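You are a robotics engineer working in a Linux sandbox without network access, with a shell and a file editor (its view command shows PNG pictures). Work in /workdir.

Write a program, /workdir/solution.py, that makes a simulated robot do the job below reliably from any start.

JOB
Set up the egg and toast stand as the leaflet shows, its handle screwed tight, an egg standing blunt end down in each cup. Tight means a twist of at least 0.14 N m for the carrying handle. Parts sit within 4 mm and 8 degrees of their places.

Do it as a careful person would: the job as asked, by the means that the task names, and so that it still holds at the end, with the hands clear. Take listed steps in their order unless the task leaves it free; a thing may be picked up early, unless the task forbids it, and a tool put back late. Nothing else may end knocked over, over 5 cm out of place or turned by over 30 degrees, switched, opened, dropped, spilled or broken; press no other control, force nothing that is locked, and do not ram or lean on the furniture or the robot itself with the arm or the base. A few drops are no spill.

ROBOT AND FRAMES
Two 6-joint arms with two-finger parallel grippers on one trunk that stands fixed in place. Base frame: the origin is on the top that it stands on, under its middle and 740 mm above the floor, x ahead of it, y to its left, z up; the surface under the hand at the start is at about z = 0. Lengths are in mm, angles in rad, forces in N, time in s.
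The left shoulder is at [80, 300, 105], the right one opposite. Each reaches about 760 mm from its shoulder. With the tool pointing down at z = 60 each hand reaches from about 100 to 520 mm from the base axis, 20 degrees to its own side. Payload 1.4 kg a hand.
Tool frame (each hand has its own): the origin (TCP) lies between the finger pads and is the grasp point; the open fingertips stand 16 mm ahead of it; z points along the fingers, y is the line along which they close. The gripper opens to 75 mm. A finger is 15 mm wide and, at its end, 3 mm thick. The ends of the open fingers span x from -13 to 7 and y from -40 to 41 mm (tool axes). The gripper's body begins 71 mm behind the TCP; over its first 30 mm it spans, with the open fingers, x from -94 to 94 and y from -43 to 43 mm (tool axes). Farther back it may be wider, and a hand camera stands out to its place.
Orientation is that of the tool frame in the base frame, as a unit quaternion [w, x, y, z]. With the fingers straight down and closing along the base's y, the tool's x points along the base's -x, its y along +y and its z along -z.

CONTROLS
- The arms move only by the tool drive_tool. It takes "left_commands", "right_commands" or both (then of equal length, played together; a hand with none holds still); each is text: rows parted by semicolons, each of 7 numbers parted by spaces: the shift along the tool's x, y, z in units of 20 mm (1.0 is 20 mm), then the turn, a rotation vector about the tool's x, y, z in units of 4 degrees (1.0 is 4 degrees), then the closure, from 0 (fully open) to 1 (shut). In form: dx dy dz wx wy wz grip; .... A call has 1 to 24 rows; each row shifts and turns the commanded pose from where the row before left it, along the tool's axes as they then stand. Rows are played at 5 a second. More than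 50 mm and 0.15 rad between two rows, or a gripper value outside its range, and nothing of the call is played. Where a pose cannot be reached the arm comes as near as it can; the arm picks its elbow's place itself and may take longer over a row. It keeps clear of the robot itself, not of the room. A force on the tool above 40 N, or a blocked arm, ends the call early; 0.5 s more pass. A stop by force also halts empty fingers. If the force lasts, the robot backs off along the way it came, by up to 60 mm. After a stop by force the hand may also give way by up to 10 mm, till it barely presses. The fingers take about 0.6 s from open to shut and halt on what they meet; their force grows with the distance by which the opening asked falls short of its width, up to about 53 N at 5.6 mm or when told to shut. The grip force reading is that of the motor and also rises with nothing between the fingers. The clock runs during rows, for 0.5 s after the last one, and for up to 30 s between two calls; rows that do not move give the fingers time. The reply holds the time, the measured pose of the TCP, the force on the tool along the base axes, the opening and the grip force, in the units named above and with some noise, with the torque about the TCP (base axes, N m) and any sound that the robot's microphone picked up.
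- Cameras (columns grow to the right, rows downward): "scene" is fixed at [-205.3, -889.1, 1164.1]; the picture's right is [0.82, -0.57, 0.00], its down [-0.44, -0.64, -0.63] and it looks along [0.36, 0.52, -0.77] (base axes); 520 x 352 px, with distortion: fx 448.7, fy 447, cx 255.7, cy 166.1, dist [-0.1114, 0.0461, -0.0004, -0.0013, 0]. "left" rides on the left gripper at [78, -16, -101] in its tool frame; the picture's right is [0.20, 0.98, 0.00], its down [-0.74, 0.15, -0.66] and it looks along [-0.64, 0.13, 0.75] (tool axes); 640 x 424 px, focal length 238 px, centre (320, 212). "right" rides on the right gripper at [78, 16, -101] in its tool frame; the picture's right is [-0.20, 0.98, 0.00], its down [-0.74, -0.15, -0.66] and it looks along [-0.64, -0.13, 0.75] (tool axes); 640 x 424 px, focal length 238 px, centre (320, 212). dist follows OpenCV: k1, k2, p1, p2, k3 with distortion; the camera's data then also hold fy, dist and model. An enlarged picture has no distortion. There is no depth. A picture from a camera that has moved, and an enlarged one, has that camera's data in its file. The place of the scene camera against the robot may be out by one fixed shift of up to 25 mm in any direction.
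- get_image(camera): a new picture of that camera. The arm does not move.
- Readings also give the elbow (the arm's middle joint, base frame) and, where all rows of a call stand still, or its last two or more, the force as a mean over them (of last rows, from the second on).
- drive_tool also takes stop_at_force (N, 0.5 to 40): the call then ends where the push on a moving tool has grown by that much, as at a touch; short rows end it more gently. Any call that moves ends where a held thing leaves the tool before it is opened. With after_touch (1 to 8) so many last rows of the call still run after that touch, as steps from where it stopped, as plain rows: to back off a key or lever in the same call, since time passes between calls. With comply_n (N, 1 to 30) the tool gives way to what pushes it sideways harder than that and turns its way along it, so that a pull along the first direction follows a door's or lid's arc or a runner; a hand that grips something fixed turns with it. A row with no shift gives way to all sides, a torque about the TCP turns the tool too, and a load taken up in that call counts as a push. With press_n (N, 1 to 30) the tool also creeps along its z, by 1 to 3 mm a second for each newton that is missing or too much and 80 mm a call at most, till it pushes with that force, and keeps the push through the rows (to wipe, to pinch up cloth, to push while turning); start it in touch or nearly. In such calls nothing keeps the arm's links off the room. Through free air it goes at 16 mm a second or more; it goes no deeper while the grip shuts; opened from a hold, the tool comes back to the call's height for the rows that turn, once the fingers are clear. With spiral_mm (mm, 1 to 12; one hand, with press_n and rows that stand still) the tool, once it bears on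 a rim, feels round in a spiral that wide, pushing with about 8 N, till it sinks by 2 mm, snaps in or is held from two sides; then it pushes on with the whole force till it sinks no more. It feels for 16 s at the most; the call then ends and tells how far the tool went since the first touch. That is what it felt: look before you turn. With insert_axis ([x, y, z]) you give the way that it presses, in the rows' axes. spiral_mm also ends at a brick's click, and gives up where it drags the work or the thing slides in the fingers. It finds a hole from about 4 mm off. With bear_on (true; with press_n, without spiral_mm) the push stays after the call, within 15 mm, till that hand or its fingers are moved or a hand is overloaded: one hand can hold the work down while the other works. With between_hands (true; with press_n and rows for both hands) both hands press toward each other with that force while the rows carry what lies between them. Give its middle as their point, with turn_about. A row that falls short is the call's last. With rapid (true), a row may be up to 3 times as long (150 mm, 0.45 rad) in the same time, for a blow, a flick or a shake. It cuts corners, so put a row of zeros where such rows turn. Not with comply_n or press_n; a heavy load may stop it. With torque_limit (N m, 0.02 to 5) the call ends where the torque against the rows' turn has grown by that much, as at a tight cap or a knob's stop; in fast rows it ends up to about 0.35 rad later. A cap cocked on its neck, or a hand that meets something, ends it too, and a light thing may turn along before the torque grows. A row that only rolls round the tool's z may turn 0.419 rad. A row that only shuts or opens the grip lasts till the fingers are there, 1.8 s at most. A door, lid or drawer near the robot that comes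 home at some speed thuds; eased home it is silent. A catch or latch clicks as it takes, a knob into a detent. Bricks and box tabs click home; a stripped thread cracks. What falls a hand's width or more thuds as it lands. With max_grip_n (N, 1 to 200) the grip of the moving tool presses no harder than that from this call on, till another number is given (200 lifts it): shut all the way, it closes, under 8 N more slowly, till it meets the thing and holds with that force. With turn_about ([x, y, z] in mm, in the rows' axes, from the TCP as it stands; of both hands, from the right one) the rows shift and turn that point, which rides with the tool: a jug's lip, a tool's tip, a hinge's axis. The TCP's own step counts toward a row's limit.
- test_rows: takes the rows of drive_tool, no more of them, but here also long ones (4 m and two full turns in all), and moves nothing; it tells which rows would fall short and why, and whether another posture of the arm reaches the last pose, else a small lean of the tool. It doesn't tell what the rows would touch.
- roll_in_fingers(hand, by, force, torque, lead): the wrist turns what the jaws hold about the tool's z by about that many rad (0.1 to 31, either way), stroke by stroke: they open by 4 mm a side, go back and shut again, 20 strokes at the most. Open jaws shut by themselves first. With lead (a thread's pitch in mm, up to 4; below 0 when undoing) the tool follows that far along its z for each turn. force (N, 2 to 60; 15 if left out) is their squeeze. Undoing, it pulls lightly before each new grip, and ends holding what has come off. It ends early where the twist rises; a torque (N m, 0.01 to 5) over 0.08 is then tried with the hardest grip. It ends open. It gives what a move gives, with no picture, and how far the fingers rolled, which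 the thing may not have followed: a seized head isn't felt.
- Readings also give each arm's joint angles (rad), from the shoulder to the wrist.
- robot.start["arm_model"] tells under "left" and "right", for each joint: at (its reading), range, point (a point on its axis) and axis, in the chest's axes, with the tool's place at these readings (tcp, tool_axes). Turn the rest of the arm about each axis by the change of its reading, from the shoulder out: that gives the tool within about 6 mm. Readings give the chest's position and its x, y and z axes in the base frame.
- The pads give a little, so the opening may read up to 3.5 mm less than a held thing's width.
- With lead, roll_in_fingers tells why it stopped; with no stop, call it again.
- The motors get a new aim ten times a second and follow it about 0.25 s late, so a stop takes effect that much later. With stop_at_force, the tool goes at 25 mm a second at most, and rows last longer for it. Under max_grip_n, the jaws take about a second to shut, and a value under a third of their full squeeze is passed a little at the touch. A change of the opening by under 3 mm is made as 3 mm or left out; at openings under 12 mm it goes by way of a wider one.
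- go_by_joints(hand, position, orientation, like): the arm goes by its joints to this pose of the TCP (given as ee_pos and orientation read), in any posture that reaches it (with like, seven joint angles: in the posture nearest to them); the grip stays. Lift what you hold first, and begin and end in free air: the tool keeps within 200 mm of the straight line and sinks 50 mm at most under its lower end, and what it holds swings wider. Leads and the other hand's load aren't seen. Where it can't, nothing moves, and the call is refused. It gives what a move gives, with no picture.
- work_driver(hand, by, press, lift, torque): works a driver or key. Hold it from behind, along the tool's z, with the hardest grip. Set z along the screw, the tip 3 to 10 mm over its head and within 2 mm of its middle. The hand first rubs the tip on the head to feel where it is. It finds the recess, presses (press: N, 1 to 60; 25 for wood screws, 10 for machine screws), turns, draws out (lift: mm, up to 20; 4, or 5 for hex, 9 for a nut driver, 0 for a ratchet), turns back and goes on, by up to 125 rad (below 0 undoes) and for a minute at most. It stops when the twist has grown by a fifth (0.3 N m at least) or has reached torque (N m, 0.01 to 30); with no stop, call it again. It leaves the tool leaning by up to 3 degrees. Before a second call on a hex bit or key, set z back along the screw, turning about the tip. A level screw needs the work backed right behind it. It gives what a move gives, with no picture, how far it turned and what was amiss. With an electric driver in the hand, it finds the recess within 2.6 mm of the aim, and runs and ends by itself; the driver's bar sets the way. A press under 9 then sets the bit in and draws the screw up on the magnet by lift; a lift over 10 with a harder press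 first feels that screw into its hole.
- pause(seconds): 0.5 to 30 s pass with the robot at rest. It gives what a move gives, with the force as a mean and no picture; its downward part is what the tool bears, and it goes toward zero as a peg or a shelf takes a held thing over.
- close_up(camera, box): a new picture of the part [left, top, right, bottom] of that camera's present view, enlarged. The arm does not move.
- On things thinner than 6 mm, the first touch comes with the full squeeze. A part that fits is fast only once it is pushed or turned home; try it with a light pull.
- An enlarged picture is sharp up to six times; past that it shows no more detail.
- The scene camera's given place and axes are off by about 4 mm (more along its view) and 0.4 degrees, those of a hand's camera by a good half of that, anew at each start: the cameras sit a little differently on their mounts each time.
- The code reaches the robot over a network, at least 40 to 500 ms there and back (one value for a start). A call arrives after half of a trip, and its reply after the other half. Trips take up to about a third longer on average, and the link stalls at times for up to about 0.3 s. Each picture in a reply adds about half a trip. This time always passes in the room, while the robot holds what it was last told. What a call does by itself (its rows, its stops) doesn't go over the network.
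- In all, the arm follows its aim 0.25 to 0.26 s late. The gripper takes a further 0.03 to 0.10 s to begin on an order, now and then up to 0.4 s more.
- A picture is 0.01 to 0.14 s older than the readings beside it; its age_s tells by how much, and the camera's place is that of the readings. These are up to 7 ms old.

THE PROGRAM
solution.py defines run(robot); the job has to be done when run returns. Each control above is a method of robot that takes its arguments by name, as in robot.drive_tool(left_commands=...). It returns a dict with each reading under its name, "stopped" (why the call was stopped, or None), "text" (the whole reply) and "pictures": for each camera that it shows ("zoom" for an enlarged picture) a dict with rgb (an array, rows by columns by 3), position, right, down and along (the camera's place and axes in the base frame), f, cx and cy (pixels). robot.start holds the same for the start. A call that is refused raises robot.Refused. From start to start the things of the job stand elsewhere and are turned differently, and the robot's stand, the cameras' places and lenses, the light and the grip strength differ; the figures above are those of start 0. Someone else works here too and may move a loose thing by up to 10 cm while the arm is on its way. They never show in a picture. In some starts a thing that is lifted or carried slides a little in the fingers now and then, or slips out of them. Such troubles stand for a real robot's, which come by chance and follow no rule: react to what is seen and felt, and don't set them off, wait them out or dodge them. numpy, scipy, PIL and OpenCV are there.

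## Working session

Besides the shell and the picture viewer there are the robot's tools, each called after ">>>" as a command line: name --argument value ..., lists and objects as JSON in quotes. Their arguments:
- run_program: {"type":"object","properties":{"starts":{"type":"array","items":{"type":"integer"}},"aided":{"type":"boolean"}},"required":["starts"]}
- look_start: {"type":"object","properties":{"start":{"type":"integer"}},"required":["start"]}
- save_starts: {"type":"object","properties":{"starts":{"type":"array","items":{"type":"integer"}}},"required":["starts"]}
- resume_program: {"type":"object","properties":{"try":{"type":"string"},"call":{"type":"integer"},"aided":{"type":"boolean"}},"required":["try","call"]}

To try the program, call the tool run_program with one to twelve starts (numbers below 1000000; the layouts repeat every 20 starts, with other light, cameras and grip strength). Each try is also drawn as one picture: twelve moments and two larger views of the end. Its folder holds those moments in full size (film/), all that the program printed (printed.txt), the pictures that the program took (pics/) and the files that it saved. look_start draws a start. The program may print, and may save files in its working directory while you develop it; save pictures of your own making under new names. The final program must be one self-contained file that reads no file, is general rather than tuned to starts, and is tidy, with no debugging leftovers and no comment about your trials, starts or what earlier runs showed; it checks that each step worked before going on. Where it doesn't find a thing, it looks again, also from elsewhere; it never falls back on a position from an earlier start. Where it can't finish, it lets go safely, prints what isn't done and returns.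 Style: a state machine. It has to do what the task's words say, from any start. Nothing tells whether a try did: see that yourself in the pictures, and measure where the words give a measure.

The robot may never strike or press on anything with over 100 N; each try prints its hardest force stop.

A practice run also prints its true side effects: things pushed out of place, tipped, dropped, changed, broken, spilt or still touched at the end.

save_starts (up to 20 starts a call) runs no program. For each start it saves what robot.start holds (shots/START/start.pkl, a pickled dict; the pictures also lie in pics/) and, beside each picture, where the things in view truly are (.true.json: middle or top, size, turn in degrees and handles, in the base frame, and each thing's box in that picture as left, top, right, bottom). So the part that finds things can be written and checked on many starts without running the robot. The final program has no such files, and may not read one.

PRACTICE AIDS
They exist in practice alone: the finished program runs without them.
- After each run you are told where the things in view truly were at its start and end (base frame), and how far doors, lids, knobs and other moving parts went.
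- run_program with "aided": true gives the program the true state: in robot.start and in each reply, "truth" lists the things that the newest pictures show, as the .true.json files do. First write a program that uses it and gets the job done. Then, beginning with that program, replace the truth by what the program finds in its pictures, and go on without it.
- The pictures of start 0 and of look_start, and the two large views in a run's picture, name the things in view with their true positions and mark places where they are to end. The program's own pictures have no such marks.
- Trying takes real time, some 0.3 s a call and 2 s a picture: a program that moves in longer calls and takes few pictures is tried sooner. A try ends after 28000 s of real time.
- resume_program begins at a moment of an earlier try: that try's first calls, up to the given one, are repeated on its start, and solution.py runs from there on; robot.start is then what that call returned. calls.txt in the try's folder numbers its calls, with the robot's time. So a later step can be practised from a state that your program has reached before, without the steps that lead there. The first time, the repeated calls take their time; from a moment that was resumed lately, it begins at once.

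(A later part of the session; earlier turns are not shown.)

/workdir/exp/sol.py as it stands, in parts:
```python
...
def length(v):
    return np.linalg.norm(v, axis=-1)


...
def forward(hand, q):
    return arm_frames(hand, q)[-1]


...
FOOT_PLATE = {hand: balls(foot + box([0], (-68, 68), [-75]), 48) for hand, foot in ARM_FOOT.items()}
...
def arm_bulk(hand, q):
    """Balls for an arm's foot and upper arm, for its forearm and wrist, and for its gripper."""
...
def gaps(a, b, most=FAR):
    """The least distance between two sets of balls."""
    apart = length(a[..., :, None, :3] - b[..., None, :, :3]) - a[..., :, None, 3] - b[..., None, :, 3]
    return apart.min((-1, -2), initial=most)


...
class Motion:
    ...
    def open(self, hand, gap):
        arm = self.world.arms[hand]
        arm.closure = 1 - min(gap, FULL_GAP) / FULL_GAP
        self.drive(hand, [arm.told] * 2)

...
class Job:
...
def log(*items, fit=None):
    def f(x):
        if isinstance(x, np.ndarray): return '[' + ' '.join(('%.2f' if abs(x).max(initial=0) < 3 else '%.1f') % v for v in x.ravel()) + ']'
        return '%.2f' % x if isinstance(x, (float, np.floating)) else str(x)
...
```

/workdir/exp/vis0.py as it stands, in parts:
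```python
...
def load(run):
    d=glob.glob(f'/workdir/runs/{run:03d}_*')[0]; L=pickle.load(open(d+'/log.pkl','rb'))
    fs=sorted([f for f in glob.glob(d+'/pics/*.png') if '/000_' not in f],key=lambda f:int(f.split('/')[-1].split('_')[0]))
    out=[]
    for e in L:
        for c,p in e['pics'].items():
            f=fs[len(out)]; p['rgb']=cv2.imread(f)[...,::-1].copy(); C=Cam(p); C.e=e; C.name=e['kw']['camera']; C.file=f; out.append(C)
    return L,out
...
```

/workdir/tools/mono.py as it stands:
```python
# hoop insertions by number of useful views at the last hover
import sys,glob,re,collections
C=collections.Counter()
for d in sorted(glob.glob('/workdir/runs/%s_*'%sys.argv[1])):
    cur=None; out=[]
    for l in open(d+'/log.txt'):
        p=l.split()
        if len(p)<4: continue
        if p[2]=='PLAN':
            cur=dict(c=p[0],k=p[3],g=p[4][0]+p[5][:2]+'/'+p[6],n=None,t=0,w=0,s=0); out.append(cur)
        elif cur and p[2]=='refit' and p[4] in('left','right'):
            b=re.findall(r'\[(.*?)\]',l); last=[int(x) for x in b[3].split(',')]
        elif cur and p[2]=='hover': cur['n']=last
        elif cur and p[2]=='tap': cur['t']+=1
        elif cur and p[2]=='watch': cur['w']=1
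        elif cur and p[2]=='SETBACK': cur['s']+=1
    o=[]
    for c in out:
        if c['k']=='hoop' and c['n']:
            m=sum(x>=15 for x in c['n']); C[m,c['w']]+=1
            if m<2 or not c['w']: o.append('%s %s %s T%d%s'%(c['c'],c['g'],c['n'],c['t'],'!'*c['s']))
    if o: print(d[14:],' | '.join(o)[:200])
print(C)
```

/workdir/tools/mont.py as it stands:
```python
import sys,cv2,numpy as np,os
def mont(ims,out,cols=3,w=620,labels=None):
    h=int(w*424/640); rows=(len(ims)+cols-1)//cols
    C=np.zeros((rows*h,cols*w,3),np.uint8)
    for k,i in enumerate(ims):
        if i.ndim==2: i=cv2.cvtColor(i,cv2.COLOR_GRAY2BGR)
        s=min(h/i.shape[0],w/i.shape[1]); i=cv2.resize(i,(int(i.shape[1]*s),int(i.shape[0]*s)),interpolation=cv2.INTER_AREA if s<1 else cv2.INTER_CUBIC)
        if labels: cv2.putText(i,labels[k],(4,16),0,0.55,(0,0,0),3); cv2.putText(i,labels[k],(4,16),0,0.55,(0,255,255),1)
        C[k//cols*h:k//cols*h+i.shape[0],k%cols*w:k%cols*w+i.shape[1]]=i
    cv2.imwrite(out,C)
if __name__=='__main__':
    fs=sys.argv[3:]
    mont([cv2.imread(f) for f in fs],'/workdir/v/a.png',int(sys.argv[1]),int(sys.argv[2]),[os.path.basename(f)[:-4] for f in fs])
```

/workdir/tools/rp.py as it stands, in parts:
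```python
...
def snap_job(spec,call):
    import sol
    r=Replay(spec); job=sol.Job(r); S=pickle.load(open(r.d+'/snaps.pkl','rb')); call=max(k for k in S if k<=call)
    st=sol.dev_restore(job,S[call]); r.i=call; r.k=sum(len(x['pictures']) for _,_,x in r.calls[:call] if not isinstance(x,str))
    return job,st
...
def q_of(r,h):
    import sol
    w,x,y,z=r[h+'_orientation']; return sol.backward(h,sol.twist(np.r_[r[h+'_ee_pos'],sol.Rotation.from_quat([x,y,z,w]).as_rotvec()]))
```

>>> run_program --starts '[221,222,228,230,232,235,236,238]'

```text
start 221: the program ran to its end; ended at 1638 s after 860 calls; force stops 0; side effects: none; picture: runs/030_start221/film.png
truly, at the start (base frame, mm): cruet base middle [264.0, -287.0, 17.0], turned 176.0 degrees; toast hoop middle [385.0, 98.0, 47.0], turned -90.0 degrees; egg cup middle [223.0, -497.0, 25.0], turned -90.0 degrees; boiled egg middle [413.0, -500.0, 31.0], turned -90.0 degrees; egg spoon middle [212.0, 93.0, 57.0], turned -90.0 degrees; toast hoop middle [386.0, 53.0, 47.0], turned -90.0 degrees; egg cup middle [223.0, -580.0, 25.0], turned -90.0 degrees; boiled egg middle [335.0, -500.0, 31.0], turned -90.0 degrees; egg spoon middle [213.0, 33.0, 57.0], turned -90.0 degrees; toast hoop middle [386.0, 8.0, 47.0], turned -90.0 degrees; egg cup middle [53.0, -645.0, 21.0], turned 142.0 degrees; boiled egg middle [413.0, -580.0, 31.0], turned -90.0 degrees; egg spoon middle [213.0, -27.0, 57.0], turned -90.0 degrees; toast hoop middle [386.0, -37.0, 47.0], turned -90.0 degrees; egg cup middle [303.0, -649.0, 25.0], turned 14.0 degrees; boiled egg middle [335.0, -580.0, 31.0], turned -90.0 degrees
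truly, at the end (base frame, mm): cruet base middle [264.0, -287.0, 17.0], turned 176.0 degrees; toast hoop middle [216.0, -283.0, 51.0], turned -4.0 degrees; egg cup middle [359.0, -254.0, 29.0], turned -34.0 degrees; boiled egg middle [174.0, -241.0, 63.0], turned 117.0 degrees; egg spoon middle [222.0, -342.0, 61.0], turned 176.0 degrees; toast hoop middle [310.0, -290.0, 51.0], turned -4.0 degrees; egg cup middle [353.0, -334.0, 29.0], turned -19.0 degrees; boiled egg middle [360.0, -253.0, 63.0], turned -32.0 degrees; egg spoon middle [230.0, -225.0, 61.0], turned 176.0 degrees; toast hoop middle [239.0, -286.0, 51.0], turned -4.0 degrees; egg cup middle [174.0, -241.0, 29.0], turned -12.0 degrees; boiled egg middle [168.0, -320.0, 63.0], turned -4.0 degrees; egg spoon middle [297.0, -348.0, 61.0], turned 176.0 degrees; toast hoop middle [286.0, -289.0, 51.0], turned -4.0 degrees; egg cup middle [167.0, -320.0, 29.0], turned 97.0 degrees; boiled egg middle [353.0, -333.0, 63.0], turned -49.0 degrees
Setback: the cup is not where it was
Setback: the cup does not go home
Setback: the cup does not go home
Setback: the right arm was stopped: out of reach
Setback: the right arm was stopped: out of reach
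The stand is set up.

start 222: the program ran to its end; ended at 1330 s after 751 calls; force stops 0; side effects: none; picture: runs/030_start222/film.png
truly, at the start (base frame, mm): cruet base middle [298.0, -197.0, 17.0], turned -164.0 degrees; toast hoop middle [361.0, 213.0, 47.0], turned -92.0 degrees; egg cup middle [193.0, -391.0, 25.0], turned -87.0 degrees; boiled egg middle [383.0, -384.0, 31.0], turned -87.0 degrees; egg spoon middle [188.0, 214.0, 57.0], turned -92.0 degrees; toast hoop middle [359.0, 168.0, 47.0], turned -92.0 degrees; egg cup middle [198.0, -474.0, 25.0], turned -87.0 degrees; boiled egg middle [305.0, -388.0, 31.0], turned -87.0 degrees; egg spoon middle [186.0, 154.0, 57.0], turned -92.0 degrees; toast hoop middle [358.0, 123.0, 47.0], turned -92.0 degrees; egg cup middle [211.0, -588.0, 25.0], turned 104.0 degrees; boiled egg middle [388.0, -464.0, 31.0], turned -87.0 degrees; egg spoon middle [184.0, 94.0, 57.0], turned -92.0 degrees; toast hoop middle [356.0, 78.0, 47.0], turned -92.0 degrees; egg cup middle [276.0, -549.0, 25.0], turned 5.0 degrees; boiled egg middle [310.0, -468.0, 31.0], turned -87.0 degrees
truly, at the end (base frame, mm): cruet base middle [298.0, -197.0, 17.0], turned -164.0 degrees; toast hoop middle [347.0, -184.0, 51.0], turned -164.0 degrees; egg cup middle [376.0, -134.0, 29.0], turned 5.0 degrees; boiled egg middle [376.0, -134.0, 63.0], turned -88.0 degrees; egg spoon middle [278.0, -264.0, 61.0], turned -164.0 degrees; toast hoop middle [255.0, -210.0, 51.0], turned -164.0 degrees; egg cup middle [398.0, -210.0, 29.0], turned -84.0 degrees; boiled egg middle [220.0, -262.0, 63.0], turned -25.0 degrees; egg spoon middle [245.0, -151.0, 61.0], turned -164.0 degrees; toast hoop middle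 [271.0, -205.0, 51.0], turned -164.0 degrees; egg cup middle [198.0, -185.0, 29.0], turned 0.0 degrees; boiled egg middle [198.0, -184.0, 63.0], turned 36.0 degrees; egg spoon middle [350.0, -243.0, 61.0], turned -164.0 degrees; toast hoop middle [325.0, -190.0, 51.0], turned -164.0 degrees; egg cup middle [220.0, -261.0, 29.0], turned -24.0 degrees; boiled egg middle [398.0, -210.0, 63.0], turned -10.0 degrees
The stand is set up.

start 228: the program ran to its end; ended at 1083 s after 729 calls; force stops 0; side effects: none; picture: runs/030_start228/film.png
truly, at the start (base frame, mm): cruet base middle [356.0, -228.0, 17.0], turned -9.0 degrees; toast hoop middle [443.0, 210.0, 47.0], turned -90.0 degrees; egg cup middle [273.0, -397.0, 25.0], turned -90.0 degrees; boiled egg middle [463.0, -400.0, 31.0], turned -90.0 degrees; egg spoon middle [270.0, 205.0, 57.0], turned -90.0 degrees; toast hoop middle [443.0, 165.0, 47.0], turned -90.0 degrees; egg cup middle [273.0, -480.0, 25.0], turned -90.0 degrees; boiled egg middle [385.0, -400.0, 31.0], turned -90.0 degrees; egg spoon middle [270.0, 145.0, 57.0], turned -90.0 degrees; toast hoop middle [443.0, 120.0, 47.0], turned -90.0 degrees; egg cup middle [175.0, -461.0, 21.0], turned 166.0 degrees; boiled egg middle [463.0, -480.0, 31.0], turned -90.0 degrees; egg spoon middle [270.0, 85.0, 57.0], turned -90.0 degrees; toast hoop middle [443.0, 75.0, 47.0], turned -90.0 degrees; egg cup middle [357.0, -567.0, 25.0], turned -90.0 degrees; boiled egg middle [385.0, -480.0, 31.0], turned -90.0 degrees
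truly, at the end (base frame, mm): cruet base middle [356.0, -228.0, 17.0], turned -9.0 degrees; toast hoop middle [309.0, -220.0, 51.0], turned 171.0 degrees; egg cup middle [271.0, -174.0, 29.0], turned 52.0 degrees; boiled egg middle [271.0, -174.0, 64.0], turned 6.0 degrees; egg spoon middle [310.0, -280.0, 61.0], turned 171.0 degrees; toast hoop middle [404.0, -236.0, 51.0], turned 171.0 degrees; egg cup middle [441.0, -282.0, 29.0], turned -24.0 degrees; boiled egg middle [454.0, -203.0, 63.0], turned -113.0 degrees; egg spoon middle [328.0, -164.0, 61.0], turned 171.0 degrees; toast hoop middle [334.0, -224.0, 51.0], turned 171.0 degrees; egg cup middle [454.0, -203.0, 29.0], turned -98.0 degrees; boiled egg middle [259.0, -253.0, 63.0], turned 155.0 degrees; egg spoon middle [384.0, -292.0, 61.0], turned 171.0 degrees; toast hoop middle [381.0, -232.0, 51.0], turned 171.0 degrees; egg cup middle [258.0, -253.0, 29.0], turned -54.0 degrees; boiled egg middle [441.0, -282.0, 63.0], turned -56.0 degrees
The stand is set up.

start 230: the program ran to its end; ended at 1093 s after 626 calls; force stops 0; side effects: none; picture: runs/030_start230/film.png
truly, at the start (base frame, mm): cruet base middle [303.0, -200.0, 17.0], turned -163.0 degrees; toast hoop middle [437.0, 203.0, 47.0], turned -89.0 degrees; egg cup middle [247.0, -385.0, 25.0], turned -91.0 degrees; boiled egg middle [437.0, -392.0, 31.0], turned -91.0 degrees; egg spoon middle [264.0, 195.0, 57.0], turned -89.0 degrees; toast hoop middle [438.0, 158.0, 47.0], turned -89.0 degrees; egg cup middle [245.0, -468.0, 25.0], turned -91.0 degrees; boiled egg middle [359.0, -390.0, 31.0], turned -91.0 degrees; egg spoon middle [265.0, 135.0, 57.0], turned -89.0 degrees; toast hoop middle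 [439.0, 113.0, 47.0], turned -89.0 degrees; egg cup middle [219.0, -572.0, 25.0], turned 140.0 degrees; boiled egg middle [435.0, -472.0, 31.0], turned -91.0 degrees; egg spoon middle [266.0, 75.0, 57.0], turned -89.0 degrees; toast hoop middle [439.0, 68.0, 47.0], turned -89.0 degrees; egg cup middle [342.0, -548.0, 25.0], turned -166.0 degrees; boiled egg middle [357.0, -470.0, 31.0], turned -91.0 degrees
truly, at the end (base frame, mm): cruet base middle [303.0, -200.0, 17.0], turned -163.0 degrees; toast hoop middle [351.0, -185.0, 51.0], turned -163.0 degrees; egg cup middle [379.0, -135.0, 29.0], turned 1.0 degrees; boiled egg middle [403.0, -211.0, 63.0], turned -132.0 degrees; egg spoon middle [283.0, -268.0, 61.0], turned -163.0 degrees; toast hoop middle [257.0, -215.0, 51.0], turned -163.0 degrees; egg cup middle [225.0, -266.0, 29.0], turned -61.0 degrees; boiled egg middle [380.0, -135.0, 63.0], turned -89.0 degrees; egg spoon middle [249.0, -155.0, 61.0], turned -163.0 degrees; toast hoop middle [276.0, -209.0, 51.0], turned -163.0 degrees; egg cup middle [403.0, -211.0, 29.0], turned 157.0 degrees; boiled egg middle [226.0, -266.0, 63.0], turned -74.0 degrees; egg spoon middle [356.0, -246.0, 61.0], turned -163.0 degrees; toast hoop middle [324.0, -194.0, 51.0], turned 17.0 degrees; egg cup middle [202.0, -189.0, 29.0], turned 30.0 degrees; boiled egg middle [203.0, -189.0, 63.0], turned -28.0 degrees
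Setback: the cup is not where it was
The stand is set up.

start 232: the program ran to its end; ended at 1396 s after 745 calls; force stops 0; side effects: none; picture: runs/030_start232/film.png
truly, at the start (base frame, mm): cruet base middle [361.0, -252.0, 17.0], turned 177.0 degrees; toast hoop middle [434.0, 145.0, 47.0], turned -92.0 degrees; egg cup middle [257.0, -448.0, 25.0], turned -89.0 degrees; boiled egg middle [447.0, -447.0, 31.0], turned -89.0 degrees; egg spoon middle [261.0, 147.0, 57.0], turned -92.0 degrees; toast hoop middle [432.0, 100.0, 47.0], turned -92.0 degrees; egg cup middle [259.0, -531.0, 25.0], turned -89.0 degrees; boiled egg middle [369.0, -449.0, 31.0], turned -89.0 degrees; egg spoon middle [258.0, 87.0, 57.0], turned -92.0 degrees; toast hoop middle [430.0, 55.0, 47.0], turned -92.0 degrees; boiled egg middle [449.0, -527.0, 31.0], turned -89.0 degrees; egg spoon middle [256.0, 27.0, 57.0], turned -92.0 degrees; toast hoop middle [428.0, 10.0, 47.0], turned -92.0 degrees; egg cup middle [345.0, -617.0, 25.0], turned -89.0 degrees; boiled egg middle [371.0, -529.0, 31.0], turned -89.0 degrees; egg spoon middle [254.0, -33.0, 57.0], turned -92.0 degrees
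truly, at the end (base frame, mm): cruet base middle [361.0, -252.0, 17.0], turned 177.0 degrees; toast hoop middle [311.0, -250.0, 51.0], turned 177.0 degrees; egg cup middle [455.0, -217.0, 29.0], turned -46.0 degrees; boiled egg middle [270.0, -209.0, 63.0], turned 28.0 degrees; egg spoon middle [321.0, -310.0, 61.0], turned 177.0 degrees; toast hoop middle [409.0, -255.0, 51.0], turned -3.0 degrees; egg cup middle [452.0, -297.0, 29.0], turned -31.0 degrees; boiled egg middle [455.0, -217.0, 63.0], turned -106.0 degrees; egg spoon middle [326.0, -191.0, 61.0], turned 177.0 degrees; toast hoop middle [333.0, -251.0, 51.0], turned 177.0 degrees; egg cup middle [270.0, -209.0, 29.0], turned -52.0 degrees; boiled egg middle [267.0, -287.0, 63.0], turned -3.0 degrees; egg spoon middle [397.0, -313.0, 61.0], turned 177.0 degrees; toast hoop middle [386.0, -253.0, 51.0], turned 177.0 degrees; egg cup middle [267.0, -288.0, 29.0], turned -2.0 degrees; boiled egg middle [452.0, -297.0, 63.0], turned 13.0 degrees
The stand is set up.

start 235: the program ran to its end; ended at 1174 s after 821 calls; force stops 0; side effects: none; picture: runs/030_start235/film.png
truly, at the start (base frame, mm): cruet base middle [312.0, -170.0, 17.0], turned -155.0 degrees; toast hoop middle [443.0, 210.0, 47.0], turned -90.0 degrees; egg cup middle [273.0, -397.0, 25.0], turned -90.0 degrees; boiled egg middle [463.0, -400.0, 31.0], turned -90.0 degrees; egg spoon middle [270.0, 205.0, 57.0], turned -90.0 degrees; toast hoop middle [443.0, 165.0, 47.0], turned -90.0 degrees; egg cup middle [273.0, -480.0, 25.0], turned -90.0 degrees; boiled egg middle [385.0, -400.0, 31.0], turned -90.0 degrees; egg spoon middle [270.0, 145.0, 57.0], turned -90.0 degrees; toast hoop middle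 [443.0, 120.0, 47.0], turned -90.0 degrees; boiled egg middle [463.0, -480.0, 31.0], turned -90.0 degrees; egg spoon middle [270.0, 85.0, 57.0], turned -90.0 degrees; toast hoop middle [443.0, 75.0, 47.0], turned -90.0 degrees; egg cup middle [357.0, -567.0, 25.0], turned -90.0 degrees; boiled egg middle [385.0, -480.0, 31.0], turned -90.0 degrees; egg spoon middle [270.0, 25.0, 57.0], turned -90.0 degrees
truly, at the end (base frame, mm): cruet base middle [311.0, -170.0, 17.0], turned -155.0 degrees; toast hoop middle [334.0, -160.0, 51.0], turned 25.0 degrees; egg cup middle [413.0, -166.0, 29.0], turned 10.0 degrees; boiled egg middle [211.0, -173.0, 63.0], turned 52.0 degrees; egg spoon middle [302.0, -240.0, 61.0], turned -156.0 degrees; toast hoop middle [355.0, -150.0, 51.0], turned -155.0 degrees; egg cup middle [211.0, -174.0, 29.0], turned 85.0 degrees; boiled egg middle [378.0, -94.0, 64.0], turned -37.0 degrees; egg spoon middle [253.0, -132.0, 61.0], turned -155.0 degrees; toast hoop middle [265.0, -192.0, 51.0], turned -155.0 degrees; egg cup middle [378.0, -94.0, 29.0], turned 133.0 degrees; boiled egg middle [245.0, -245.0, 63.0], turned 100.0 degrees; egg spoon middle [371.0, -207.0, 61.0], turned -155.0 degrees; toast hoop middle [289.0, -181.0, 51.0], turned -155.0 degrees; egg cup middle [245.0, -245.0, 29.0], turned -150.0 degrees; boiled egg middle [413.0, -166.0, 63.0], turned -49.0 degrees
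The stand is set up.

start 236: the program ran to its end; ended at 1186 s after 764 calls; force stops 0; side effects: none; picture: runs/030_start236/film.png
truly, at the start (base frame, mm): cruet base middle [303.0, -161.0, 17.0], turned 0.0 degrees; toast hoop middle [410.0, 190.0, 47.0], turned -93.0 degrees; egg cup middle [262.0, -355.0, 25.0], turned -89.0 degrees; boiled egg middle [452.0, -353.0, 31.0], turned -89.0 degrees; egg spoon middle [237.0, 193.0, 57.0], turned -93.0 degrees; toast hoop middle [408.0, 145.0, 47.0], turned -93.0 degrees; egg cup middle [265.0, -438.0, 25.0], turned -89.0 degrees; boiled egg middle [374.0, -355.0, 31.0], turned -89.0 degrees; egg spoon middle [234.0, 133.0, 57.0], turned -93.0 degrees; toast hoop middle [406.0, 100.0, 47.0], turned -93.0 degrees; egg cup middle [231.0, -556.0, 25.0], turned -76.0 degrees; boiled egg middle [454.0, -433.0, 31.0], turned -89.0 degrees; egg spoon middle [231.0, 73.0, 57.0], turned -93.0 degrees; toast hoop middle [404.0, 55.0, 47.0], turned -93.0 degrees; egg cup middle [351.0, -523.0, 25.0], turned -89.0 degrees; boiled egg middle [376.0, -435.0, 31.0], turned -89.0 degrees
truly, at the end (base frame, mm): cruet base middle [303.0, -161.0, 17.0], turned 0.0 degrees; toast hoop middle [351.0, -162.0, 51.0], turned 180.0 degrees; egg cup middle [396.0, -201.0, 29.0], turned -58.0 degrees; boiled egg middle [210.0, -120.0, 63.0], turned 15.0 degrees; egg spoon middle [265.0, -220.0, 61.0], turned 180.0 degrees; toast hoop middle [253.0, -161.0, 51.0], turned 180.0 degrees; egg cup middle [397.0, -122.0, 29.0], turned 30.0 degrees; boiled egg middle [397.0, -122.0, 63.0], turned 2.0 degrees; egg spoon middle [265.0, -102.0, 61.0], turned -179.0 degrees; toast hoop middle [278.0, -161.0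, 51.0], turned 180.0 degrees; egg cup middle [210.0, -121.0, 29.0], turned 103.0 degrees; boiled egg middle [211.0, -200.0, 64.0], turned -73.0 degrees; egg spoon middle [341.0, -221.0, 61.0], turned 180.0 degrees; toast hoop middle [325.0, -161.0, 51.0], turned 0.0 degrees; egg cup middle [211.0, -200.0, 29.0], turned -60.0 degrees; boiled egg middle [395.0, -201.0, 63.0], turned 180.0 degrees
The stand is set up.

start 238: the program ran to its end; ended at 971 s after 694 calls; force stops 0; side effects: none; picture: runs/030_start238/film.png
truly, at the start (base frame, mm): cruet base middle [313.0, -188.0, 17.0], turned -12.0 degrees; toast hoop middle [426.0, 193.0, 47.0], turned -98.0 degrees; egg cup middle [262.0, -378.0, 25.0], turned -93.0 degrees; boiled egg middle [451.0, -392.0, 31.0], turned -93.0 degrees; egg spoon middle [254.0, 213.0, 57.0], turned -98.0 degrees; toast hoop middle [420.0, 149.0, 47.0], turned -98.0 degrees; egg cup middle [257.0, -461.0, 25.0], turned -93.0 degrees; boiled egg middle [374.0, -388.0, 31.0], turned -93.0 degrees; egg spoon middle [246.0, 154.0, 57.0], turned -98.0 degrees; toast hoop middle [414.0, 104.0, 47.0], turned -98.0 degrees; egg cup middle [225.0, -527.0, 25.0], turned -30.0 degrees; boiled egg middle [447.0, -472.0, 31.0], turned -93.0 degrees; toast hoop middle [407.0, 60.0, 47.0], turned -98.0 degrees; egg cup middle [366.0, -546.0, 25.0], turned -96.0 degrees; boiled egg middle [369.0, -467.0, 31.0], turned -93.0 degrees; salt pot middle [458.0, -578.0, 33.0], turned 178.0 degrees
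truly, at the end (base frame, mm): cruet base middle [313.0, -188.0, 17.0], turned -12.0 degrees; toast hoop middle [363.0, -198.0, 51.0], turned 168.0 degrees; egg cup middle [411.0, -168.0, 29.0], turned -15.0 degrees; boiled egg middle [214.0, -209.0, 63.0], turned 151.0 degrees; egg spoon middle [264.0, -237.0, 61.0], turned 168.0 degrees; toast hoop middle [265.0, -178.0, 51.0], turned 168.0 degrees; egg cup middle [230.0, -130.0, 29.0], turned 61.0 degrees; boiled egg middle [396.0, -245.0, 64.0], turned 105.0 degrees; egg spoon middle [338.0, -254.0, 61.0], turned 168.0 degrees; toast hoop middle [289.0, -182.0, 51.0], turned 168.0 degrees; egg cup middle [396.0, -245.0, 29.0], turned -11.0 degrees; boiled egg middle [230.0, -129.0, 63.0], turned -29.0 degrees; egg spoon middle [288.0, -122.0, 61.0], turned 170.0 degrees; toast hoop middle [337.0, -192.0, 51.0], turned 168.0 degrees; egg cup middle [214.0, -209.0, 29.0], turned 117.0 degrees; boiled egg middle [411.0, -168.0, 64.0], turned -92.0 degrees
The stand is set up.
```

```bash
cd /workdir && python3 tools/sum.py 30 221 | cut -c1-400 | head -c 2500; grep -n "SETBACK\|  ! " runs/030_start221/log.txt | cut -c1-220; python3 tools/mono.py 030; grep -h "^[0-9]* [0-9]*s stroke" runs/030_*/log.txt | awk '{print $NF}' | tr -d ']' | awk '$1>0.3' | tr '\n' ' '
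```

```text
030_start221
 | 25 handle R10 .h....hTssssssss (0.36,0.61) 0.2,-0.8,0° | 141 hoop R12* W.....hT | 182 hoop R8 W...hT  0.7,-0.5,5° | 220 hoop R16* W....hT | 256 hoop R8 W.....hT  1.0,-0.8,0° | 294 hoop R28 W....hT  0.5,-1.1,2° | 331 hoop R32 W..hT  0.4,-0.8,0° | 365 salt R0 
  369 728s SETBACK the cup is not where it was
  381 762s FALLEN cup [302.7 -650.3 25.7] 1.40 -177.26 [0.87 0.91 0.96] #272
   | 381 salt R10 ..hT  0.2,-1.8,0° | 402 cup R8 ....hTW..hT  0.5,-0.3,1° | 440 cup R8 ..hT  0.3,-0.3,1° | 464 cup R8 ...hT  0.7,-0.5,2° | 492 cup R0 ....h.hTW
  522 1031s SETBACK the cup does not go home
  .hTW...h.hT...hT
  559 1098s SETBACK the cup does not go home
  566 1114s   ! drive_tool ['right hand out of reach, approached as far as the arm can: row 1 (row 1: joint 4 at its end (1 is at the shoulder); short b
  567 1116s SETBACK the right arm was stopped: out of reach
   | 581 cup R0 .hTW..h....hT
  616 1198s   ! drive_tool ["right hand out of reach, approached as far as the arm can: row 2 (row 2: the arm would meet the robot's body; short by 3.0 
  617 1199s SETBACK the right arm was stopped: out of reach
  ...hT  0.9,-0.8,2° | 638 egg R0 ..hT  0.6,-0.3,1° | 659 egg R0 ..hT  0.9,0.6,1° | 679 egg R0 ....hT  0.9,0.1,2° | 706 egg R0 .....hT  0.8,-0.2,1° | 734 spoon R5 ..hT  0.8,0.7,2° | 758 spoon R15 ....hT  1.3,-0.4,2° | 787 spoon R15 .....h..hT  0.8,0.0,2° | 823 spoon R10 ...hT  1.1,-0.2,2°
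  860 1638s FINAL xxxxxxxxxxxxxxxxxx worst 1.6 1.1 6 1
  860 1638s real 2334 s, cpu 142 s
383:369 728s SETBACK the cup is not where it was
621:522 1031s SETBACK the cup does not go home
669:559 1098s SETBACK the cup does not go home
678:566 1114s   ! drive_tool ['right hand out of reach, approached as far as the arm can: row 1 (row 1: joint 4 at its end (1 is at the shoulder); short by 25.0 mm and 0.035 rad)']
679:567 1116s SETBACK the right arm was stopped: out of reach
728:616 1198s   ! drive_tool ["right hand out of reach, approached as far as the arm can: row 2 (row 2: the arm would meet the robot's body; short by 3.0 mm and 0.0 rad)"]
729:617 1199s SETBACK the right arm was stopped: out of reach
030_start232 274 r64/48 [95] T1
030_start235 135 l4./32 [55, 46] T1
030_start238 312 l4./32 [66, 64] T1
Counter({(3, 1): 21, (2, 1): 17, (2, 0): 2, (1, 1): 1})
0.56 0.61 0.58 0.65 0.45 0.45 0.58 0.66 0.59 0.38 0.58 0.53 0.45 0.62 0.67 0.70 
```

```bash
cd /workdir && F=""; for d in runs/030_*; do F="$F $(ls $d/pics/*.png | grep -v /000_ | sort -t/ -k4 -n | tail -3 | head -1)"; done; python3 tools/mont.py 4 480 $F
```

```text
(no output)
```

View /workdir/v/a.png

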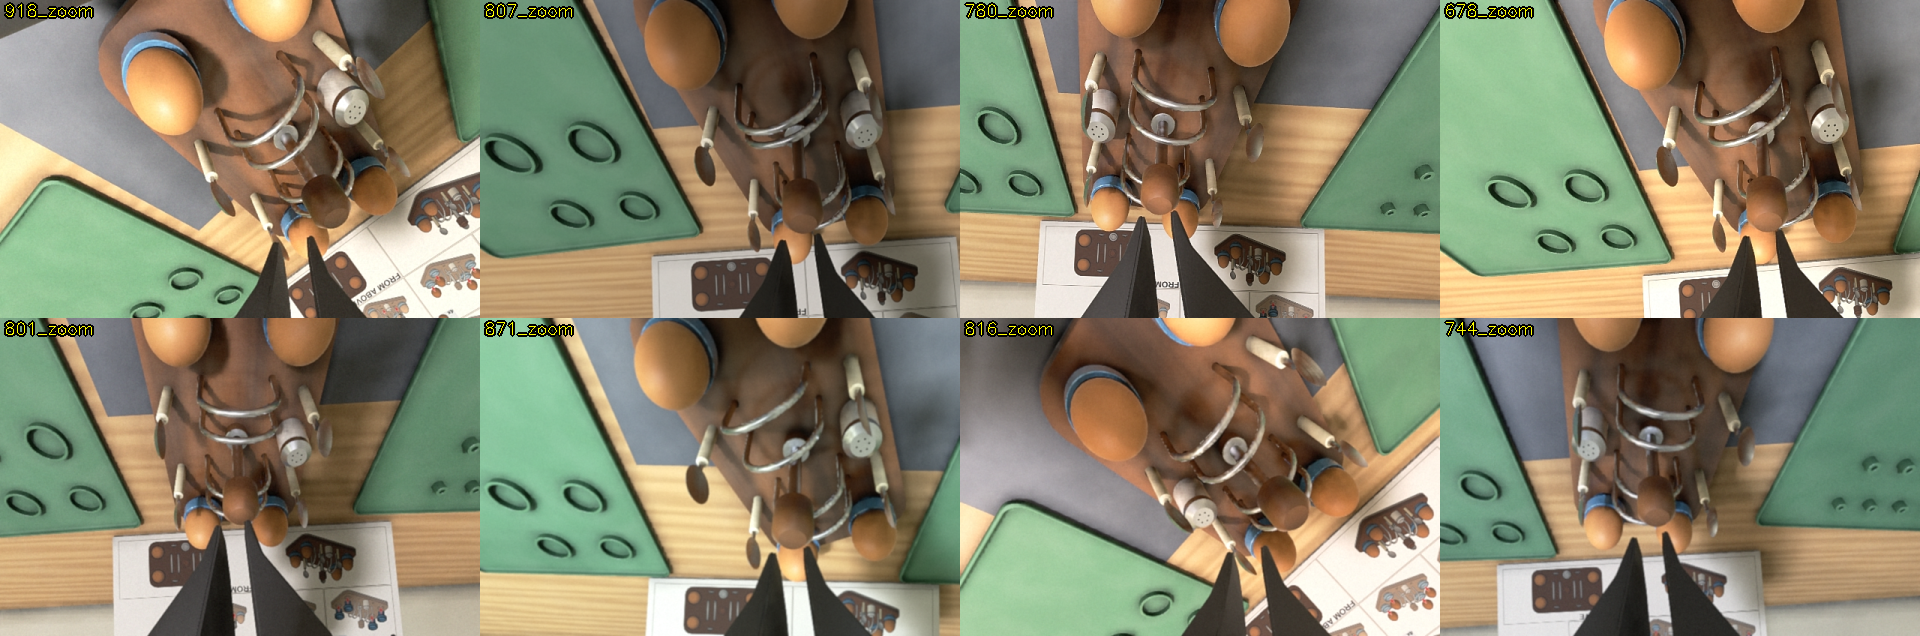

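```bash
cd /workdir && awk '$1>=492 && $1<=640' runs/030_start221/log.txt | grep -v "sight\|lined" | cut -c1-165 | head -75
```

```text
492 970s refit cup base [-0.01 -0.53 -0.06] [-28.2 11.9 2.2] [0.79 0.95] [97, 44] sd [0.23 0.19 0.12] #368
492 970s SEATED cup True [0.26 -0.70 -0.52] 2.29 0.00
492 970s == choose
492 970s PLAN cup right 44.50 0 [0.0 0.0 41.0] to base [93.0 40.0] 0 False 6.41
492 970s == fetch
495 984s refit cup table [1.33 -0.52 -0.57] [-9.6 -24.0 -0.8] [0.93] [109] sd [0.27 0.31 0.35] #370
495 984s refit egg table [2.98 -1.78 -0.78] [-24.3 -49.5 2.2] [1.00] [54] sd [0.36 0.39 0.41] #371
497 987s refit cup table [-0.12 -0.24 -0.59] [-6.2 -4.6 -0.7] [0.92] [113] sd [0.22 0.18 0.23] #373
497 987s refit egg table [0.52 0.21 -0.24] [-2.0 -10.2 1.0] [1.00] [55] sd [0.26 0.27 0.26] #374
498 990s gripped cup 44.20 [-0.62 0.64 1.06]
499 992s == place
500 992s refit cup right [-0.19 0.47 0.42] [9.5 2.5 -0.1] [0.93] [81] sd [0.22 0.16 0.24] #375
502 998s refit cup right [0.19 -0.08 -0.17] [-4.1 -2.7 -5.2] [0.79] [78] sd [0.11 0.09 0.13] #377
510 1010s refit cup right [0.35 -0.03 -0.26] [0.6 -4.8 -3.5] [0.70] [64] sd [0.25 0.16 0.18] #379
510 1010s hover [-0.7 -1.3 18.3] [-2.1 -5.5 -11.1]
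513 1014s refit cup right [0.32 -0.06 -0.21] [-2.9 -4.1 -1.2] [0.73] [63] sd [0.26 0.18 0.19] #381
513 1014s hover [0.7 -0.7 18.1] [-5.0 -7.0 7.4]
514 1017s tap [0.9 -0.0 9.2] [-1.7 -3.7 -1.4] [0.50 0.80 0.70]
515 1019s home [1.1 -0.5 6.5] [-2.8 -5.4 1.3] [0.80 -0.50 0.00]
516 1021s home [1.1 0.4 4.7] [-2.7 -5.1 -9.0] [-0.40 -1.70 0.90]
517 1022s home [0.7 0.4 4.5] [-2.6 -5.1 -3.5] [0.00 -0.50 0.50]
519 1024s refit cup right [1.14 -0.19 -0.39] [3.1 -18.6 1.7] [0.71] [62] sd [0.31 0.28 0.23] #383
519 1024s rests [2.3 0.5 10.9] [-1.2 -28.9 -12.9]
520 1031s watch [-1.22 0.18 1.56 0.64 0.35 -0.17]
522 1031s refit cup right [-1.49 0.16 1.15] [2.2 19.9 4.0] [0.67 0.73] [64, 79] sd [0.20 0.13 0.11] #386
522 1031s rests [0.7 0.7 12.0] [1.3 -9.0 -8.9]
522 1031s SETBACK the cup does not go home
522 1031s == recover
527 1044s == place
528 1044s refit cup right [-0.17 0.02 0.03] [-0.01 2.62 -0.90] [0.80] [81] sd [0.14 0.10 0.10] #391
530 1048s refit cup right [-0.04 -0.06 -0.50] [-8.5 6.0 -9.2] [0.70] [82] sd [0.10 0.08 0.12] #393
532 1052s refit cup right [-0.06 0.01 0.07] [-0.3 -0.0 -5.8] [0.71] [78] sd [0.10 0.08 0.12] #395
532 1052s hover [-0.1 -0.6 27.5] [-0.2 -6.4 -11.9]
533 1056s tap [0.3 -0.3 16.7] [-6.2 -3.9 -12.0] [1.50 0.50 0.60]
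535 1065s watch [-1.21 0.17 1.46 0.71 0.34 -0.18]
537 1065s refit cup right [-0.39 0.03 0.77] [1.6 1.6 -5.4] [0.69 0.82] [78, 99] sd [0.07 0.06 0.08] #398
542 1072s refit cup right [0.03 -0.01 -0.21] [-1.1 0.5 -3.4] [0.70 0.79] [82, 97] sd [0.08 0.07 0.09] #401
542 1072s hover [-0.4 -1.3 24.3] [-5.2 -1.6 -1.2]
545 1076s refit cup right [-0.02 -0.06 0.23] [2.4 -4.2 2.8] [0.75 0.80] [79, 95] sd [0.09 0.07 0.10] #404
545 1076s hover [-0.2 -0.7 23.7] [-1.5 -7.3 1.6]
546 1080s tap [0.1 0.0 13.3] [-2.0 -3.4 3.6] [-0.30 -1.30 0.70]
552 1087s refit cup right [0.05 0.02 -0.08] [1.91 0.54 3.00] [0.76 0.81] [80, 96] sd [0.09 0.07 0.09] #407
552 1087s hover [-0.3 -0.3 21.8] [-5.2 -3.3 1.1]
553 1091s tap [-0.0 0.2 11.3] [-5.8 0.8 0.9] [0.50 0.20 0.00]
554 1093s home [0.2 -0.2 8.0] [-6.9 -0.8 0.8] [-0.30 -0.30 0.60]
555 1095s home [0.2 -0.6 6.1] [-5.3 -1.9 0.8] [1.40 -0.10 0.60]
556 1097s home [0.3 -0.4 6.5] [-4.3 -0.3 -2.1] [1.10 -0.90 0.30]
559 1098s refit cup right [0.49 0.01 -0.73] [-1.11 -2.24 -0.55] [0.69 0.63] [68, 81] sd [0.19 0.11 0.12] #410
559 1098s rests [-0.1 -0.2 17.3] [-10.7 -6.3 -4.8]
559 1098s rests [-0.1 -0.2 17.3] [-10.7 -6.3 -4.8]
559 1098s SETBACK the cup does not go home
559 1098s == recover
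564 1110s == divert
564 1110s == place
565 1110s refit cup right [0.00 0.02 -0.01] [0.65 0.22 -0.32] [0.72] [80] sd [0.14 0.09 0.10] #415
566 1114s   ! drive_tool ['right hand out of reach, approached as far as the arm can: row 1 (row 1: joint 4 at its end (1 is at the shoulder); short by 25.0 mm and 0
567 1116s SETBACK the right arm was stopped: out of reach
567 1116s == recover
571 1122s == place
572 1122s refit cup right [-0.04 0.00 0.02] [0.39 0.82 -0.65] [0.86] [80] sd [0.11 0.08 0.09] #420
574 1128s refit cup right [-0.34 -0.07 0.29] [-9.3 5.1 2.4] [0.74] [80] sd [0.09 0.07 0.12] #421
579 1138s == check
581 1138s refit cup table [-0.38 0.37 0.30] [8.4 -12.0 1.4] [0.72 0.68] [103, 53] sd [0.09 0.12 0.09] #422
581 1138s == choose
581 1138s PLAN cup right 44.50 0 [0.0 0.0 41.0] to base [93.0 40.0] 0 False 12.18
581 1138s == fetch
581 1138s tight route right 4.45 4.45 18.43
583 1141s refit cup table [-1.22 0.65 -0.55] [-1.3 -11.4 0.5] [0.89] [108] sd [0.26 0.31 0.35] #424
583 1141s refit egg table [-2.42 1.05 1.04] [7.2 45.7 -1.9] [1.00] [53] sd [0.36 0.28 0.41] #425
585 1145s refit cup table [0.40 0.28 -1.10] [-5.5 1.9 0.5] [0.82] [113] sd [0.25 0.19 0.25] #427
589 1152s gripped cup 43.60 [-0.16 1.17 2.28]
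590 1154s == place
591 1154s refit cup right [0.62 0.16 0.18] [-4.0 0.4 0.2] [0.75] [80] sd [0.23 0.17 0.29] #428
593 1159s refit cup right [-0.13 -0.23 0.21] [-12.0 3.2 -2.0] [0.71] [76] sd [0.11 0.10 0.13] #430
595 1162s refit cup right [0.24 -0.04 -0.19] [-0.0 -3.8 -1.6] [0.67] [66] sd [0.30 0.18 0.21] #432
```

```bash
cd /workdir && cat > /tmp/t2.py <<'EOF'
import sys; sys.path[:0]=['/workdir/tools','/workdir/exp']
import sol,rp,numpy as np
np.set_printoptions(precision=0,suppress=True,linewidth=200)
job,st=rp.snap_job('30:221',499)
M=sol.Motion; old=M.drive
def drive(s,hand,c,**o):
    a=s.world.arms[hand]; b=a.q.copy()
    old(s,hand,c,**o)
    if hand=='right':
        n,k,r=s.robot.calls[s.robot.i-1]
        extra=[x for x in r if not x.startswith(('left','right_','chest','time','stopped','text','pictures'))]
        print(s.robot.i,'dq',1000*(a.q-b)[1:4],'told-q',1000*(a.told-a.q)[1:4],'sag',1000*a.lag[1:4,0],'drag',1000*a.lag[1:4,1],'z',round(sol.forward(hand,a.q)[2,3],1),round(sol.forward(hand,a.told)[2,3],1),extra)
M.drive=drive
try: st()
except (rp.End,sol.Setback): pass
np.set_printoptions(precision=2); print(job.world.arms['right'].q, sol.JOINT_MIN, sol.JOINT_MAX)
EOF
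OMP_NUM_THREADS=1 python3 /tmp/t2.py | cut -c1-200
```

```text
501 dq [-1122.  1208.   -67.] told-q [-8.  7. -1.] sag [-8. -4.  4.] drag [13.  9. 11.] z 84.9 83.7 ["right joints allow a turn about the tool's z of"]
503 dq [  1.  57. -57.] told-q [-3.  5. -3.] sag [-12.  -3.   7.] drag [14.  9. 10.] z 71.0 69.7 ["right joints allow a turn about the tool's z of"]
504 dq [ -3. -23.  26.] told-q [-14.  -9.  12.] sag [-12.  -3.   7.] drag [14.  9. 10.] z 76.9 80.2 ["right joints allow a turn about the tool's z of"]
505 dq [  1.  19. -23.] told-q [-1.  9. -7.] sag [-12.  -2.   5.] drag [14.  8.  9.] z 72.1 70.0 ["right joints allow a turn about the tool's z of"]
506 dq [ -0. -13.  19.] told-q [ -6. -13.  13.] sag [-11.  -2.   4.] drag [14.  9.  9.] z 75.5 78.9 ["right joints allow a turn about the tool's z of"]
507 dq [  5.  11. -20.] told-q [-5. 12. -6.] sag [-11.  -2.   4.] drag [14.  9.  9.] z 71.7 69.4 ["right joints allow a turn about the tool's z of"]
508 dq [-15. -13.  18.] told-q [ -8. -12.  15.] sag [-11.  -1.   4.] drag [14. 10.  9.] z 76.5 80.4 ["right joints allow a turn about the tool's z of"]
509 dq [ 11.  21. -18.] told-q [ 1.  5. -6.] sag [-8. -2.  4.] drag [11. 10. 10.] z 70.6 69.2 ["right joints allow a turn about the tool's z of"]
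511 dq [  4. -21.  17.] told-q [  1. -14.  14.] sag [-7. -2.  4.] drag [11.  9. 10.] z 75.9 79.4 ["right joints allow a turn about the tool's z of"]
512 dq [  4.  18. -23.] told-q [-0.  6. -4.] sag [-7. -3.  4.] drag [11. 10. 10.] z 71.0 69.7 ["right joints allow a turn about the tool's z of"]
514 dq [  4.  33. -40.] told-q [-1.  9. -6.] sag [-7. -3.  5.] drag [11.  9. 10.] z 62.0 60.3 ["right joints allow a turn about the tool's z of"]
515 dq [  1.  10. -11.] told-q [  6.  37. -42.] sag [-7. -3.  5.] drag [11.  9. 10.] z 59.3 49.9 ["right joints allow a turn about the tool's z of"]
516 dq [ 3.  5. -9.] told-q [  5.  38. -42.] sag [-7. -3.  5.] drag [11.  9. 10.] z 57.5 47.9 ["right joints allow a turn about the tool's z of"]
517 dq [ 0.  1. -1.] told-q [  6.  45. -50.] sag [-7. -3.  5.] drag [11.  9. 10.] z 57.3 45.9 ["right joints allow a turn about the tool's z of"]
518 dq [ -3. -26.  32.] told-q [ -4.  23. -28.] sag [-7. -3.  5.] drag [11.  9. 10.] z 64.1 58.5 ["right joints allow a turn about the tool's z of"]
[-0.45 -0.48  2.44  1.26 -0.02  0.9 ] [-2.58 -1.53  0.36 -1.53 -1.53 -2.06] [2.58 2.06 3.05 1.53 1.53 2.06]
```

```bash
cd /workdir && cat > /tmp/t3.py <<'EOF'
import sys,glob,pickle,numpy as np
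sys.path[:0]=['/workdir/tools','/workdir/exp']
import sol,rp
np.set_printoptions(precision=2,suppress=True,linewidth=200)
st,calls=pickle.load(open('/workdir/runs/030_start221/calls.pkl','rb'))
def show(i,r,h='right'):
    q=rp.q_of(r,h); u,f,g=sol.arm_bulk(h,q); T=sol.forward(h,q)
    D=(sol.length(u[:,None,:3]-g[None,:,:3])-u[:,None,3]-g[None,:,3])
    F=(sol.length(u[:,None,:3]-f[None,-2:,:3])-u[:,None,3]-f[None,-2:,3])
    print(i,q,'gap',r[h+'_finger_gap'],'tcp',T[:3,3].round(),'cam',g[5,:3].round(),'per gripper ball',D.min(0).round(),D.argmin(0),'wrist',F.min(0).round(),'plate',round(sol.gaps(sol.FOOT_PLATE[h],g,99)))
for i in (517,556,616): show(i,calls[i-1][2])
print()
for l in open('/workdir/runs/030_start221/log.txt'):
    p=l.split()
    if len(p)>2 and p[2]=='home' and int(p[0])>464 and int(p[0])<735 and not 492<int(p[0])<560: show(p[0],calls[int(p[0])-1][2])
print(calls[514][2]['text'][:1500])
EOF
python3 /tmp/t3.py | cut -c1-260
```

```text
517 [-0.45 -0.47  2.47  1.22 -0.03  0.89] gap 44.2 tcp [ 169. -310.   57.] cam [ 171. -228.  175.] per gripper ball [55. 10. 46. 16. 16. 67.] [2 1 1 1 0 2] wrist [ 69. 124.] plate 35
556 [-0.44 -0.47  2.46  1.23 -0.02  0.88] gap 44.2 tcp [ 169. -310.   58.] cam [ 169. -228.  176.] per gripper ball [56. 10. 47. 16. 16. 66.] [2 1 1 1 0 2] wrist [ 70. 125.] plate 36
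616 [-0.44 -0.5   2.45  1.25 -0.01  0.91] gap 43.6 tcp [ 168. -310.   63.] cam [ 170. -226.  179.] per gripper ball [55. 10. 45. 14. 17. 69.] [2 1 1 1 0 2] wrist [ 70. 125.] plate 37

485 [ 0.59 -0.47  2.48  1.2  -0.15 -1.47] gap 44.1 tcp [ 177. -244.   47.] cam [ 218. -338.  147.] per gripper ball [56. 20. 36. 27. 34. 91.] [2 1 1 1 0 1] wrist [ 68. 124.] plate 23
633 [-0.41 -0.46  2.48  1.18 -0.03  0.68] gap 43.6 tcp [ 167. -311.   53.] cam [ 145. -232.  171.] per gripper ball [58.  9. 55. 19. 13. 43.] [2 1 1 1 0 2] wrist [ 70. 126.] plate 35
654 [ 0.2   0.32  1.68  1.19 -0.04 -0.58] gap 40.0 tcp [ 360. -257.   70.] cam [ 293. -310.  185.] per gripper ball [188. 164. 214. 192. 189. 111.] [4 3 3 3 2 3] wrist [179. 236.] plate 99
674 [-0.    0.23  1.8   1.16 -0.03 -1.03] gap 39.9 tcp [ 353. -333.   68.] cam [ 299. -403.  181.] per gripper ball [182. 161. 192. 181. 187. 151.] [3 3 3 2 2 3] wrist [173. 232.] plate 99
701 [ 0.69 -0.46  2.41  1.24 -0.03 -1.14] gap 39.9 tcp [ 178. -249.   67.] cam [ 190. -336.  180.] per gripper ball [65. 26. 53. 29. 35. 71.] [2 1 1 1 1 2] wrist [ 80. 135.] plate 34
729 [-0.37 -0.48  2.4   1.26  0.    0.71] gap 40.9 tcp [ 168. -311.   73.] cam [ 146. -228.  188.] per gripper ball [63. 16. 59. 19. 15. 50.] [2 1 1 1 1 2] wrist [ 79. 133.] plate 41
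time: 1018.8
left_ee_pos: [283.9, 299.6, 283.7]
left_orientation: [0.291, 0.001, 0.957, 0.0]
left_force: [1.4, 0.2, 1.3]
left_torque: [0.0, -0.04, 0.0]
left_finger_gap: 75.0
left_grasp_force: 0.0
left_joint angles: [0.003, -0.358, 0.0, 1.504, 1.403, 1.573, 0.002]
left_elbow: [-12.1, 299.9, 352.0]
right_ee_pos: [168.2, -310.0, 59.3]
right_orientation: [-0.04, 0.617, 0.786, 0.005]
right_force: [0.8, -0.5, 0.0]
right_torque: [0.0, 0.04, 0.01]
right_finger_gap: 44.2
right_grasp_force: 17.4
right_joint angles: [-0.452, -0.475, 0.0, 2.461, 1.23, 1.545, 0.88]
right_elbow: [-30.1, -256.0, 340.1]
right joints allow a turn about the tool's z of: [0.0, -0.873]
chest position: [0.1, 0.2, 105.0]
chest axes: [[1.0, 0.0, 0.0], [0.0, 1.0, 0.0], [0.0, 0.0, 1.0]]
```

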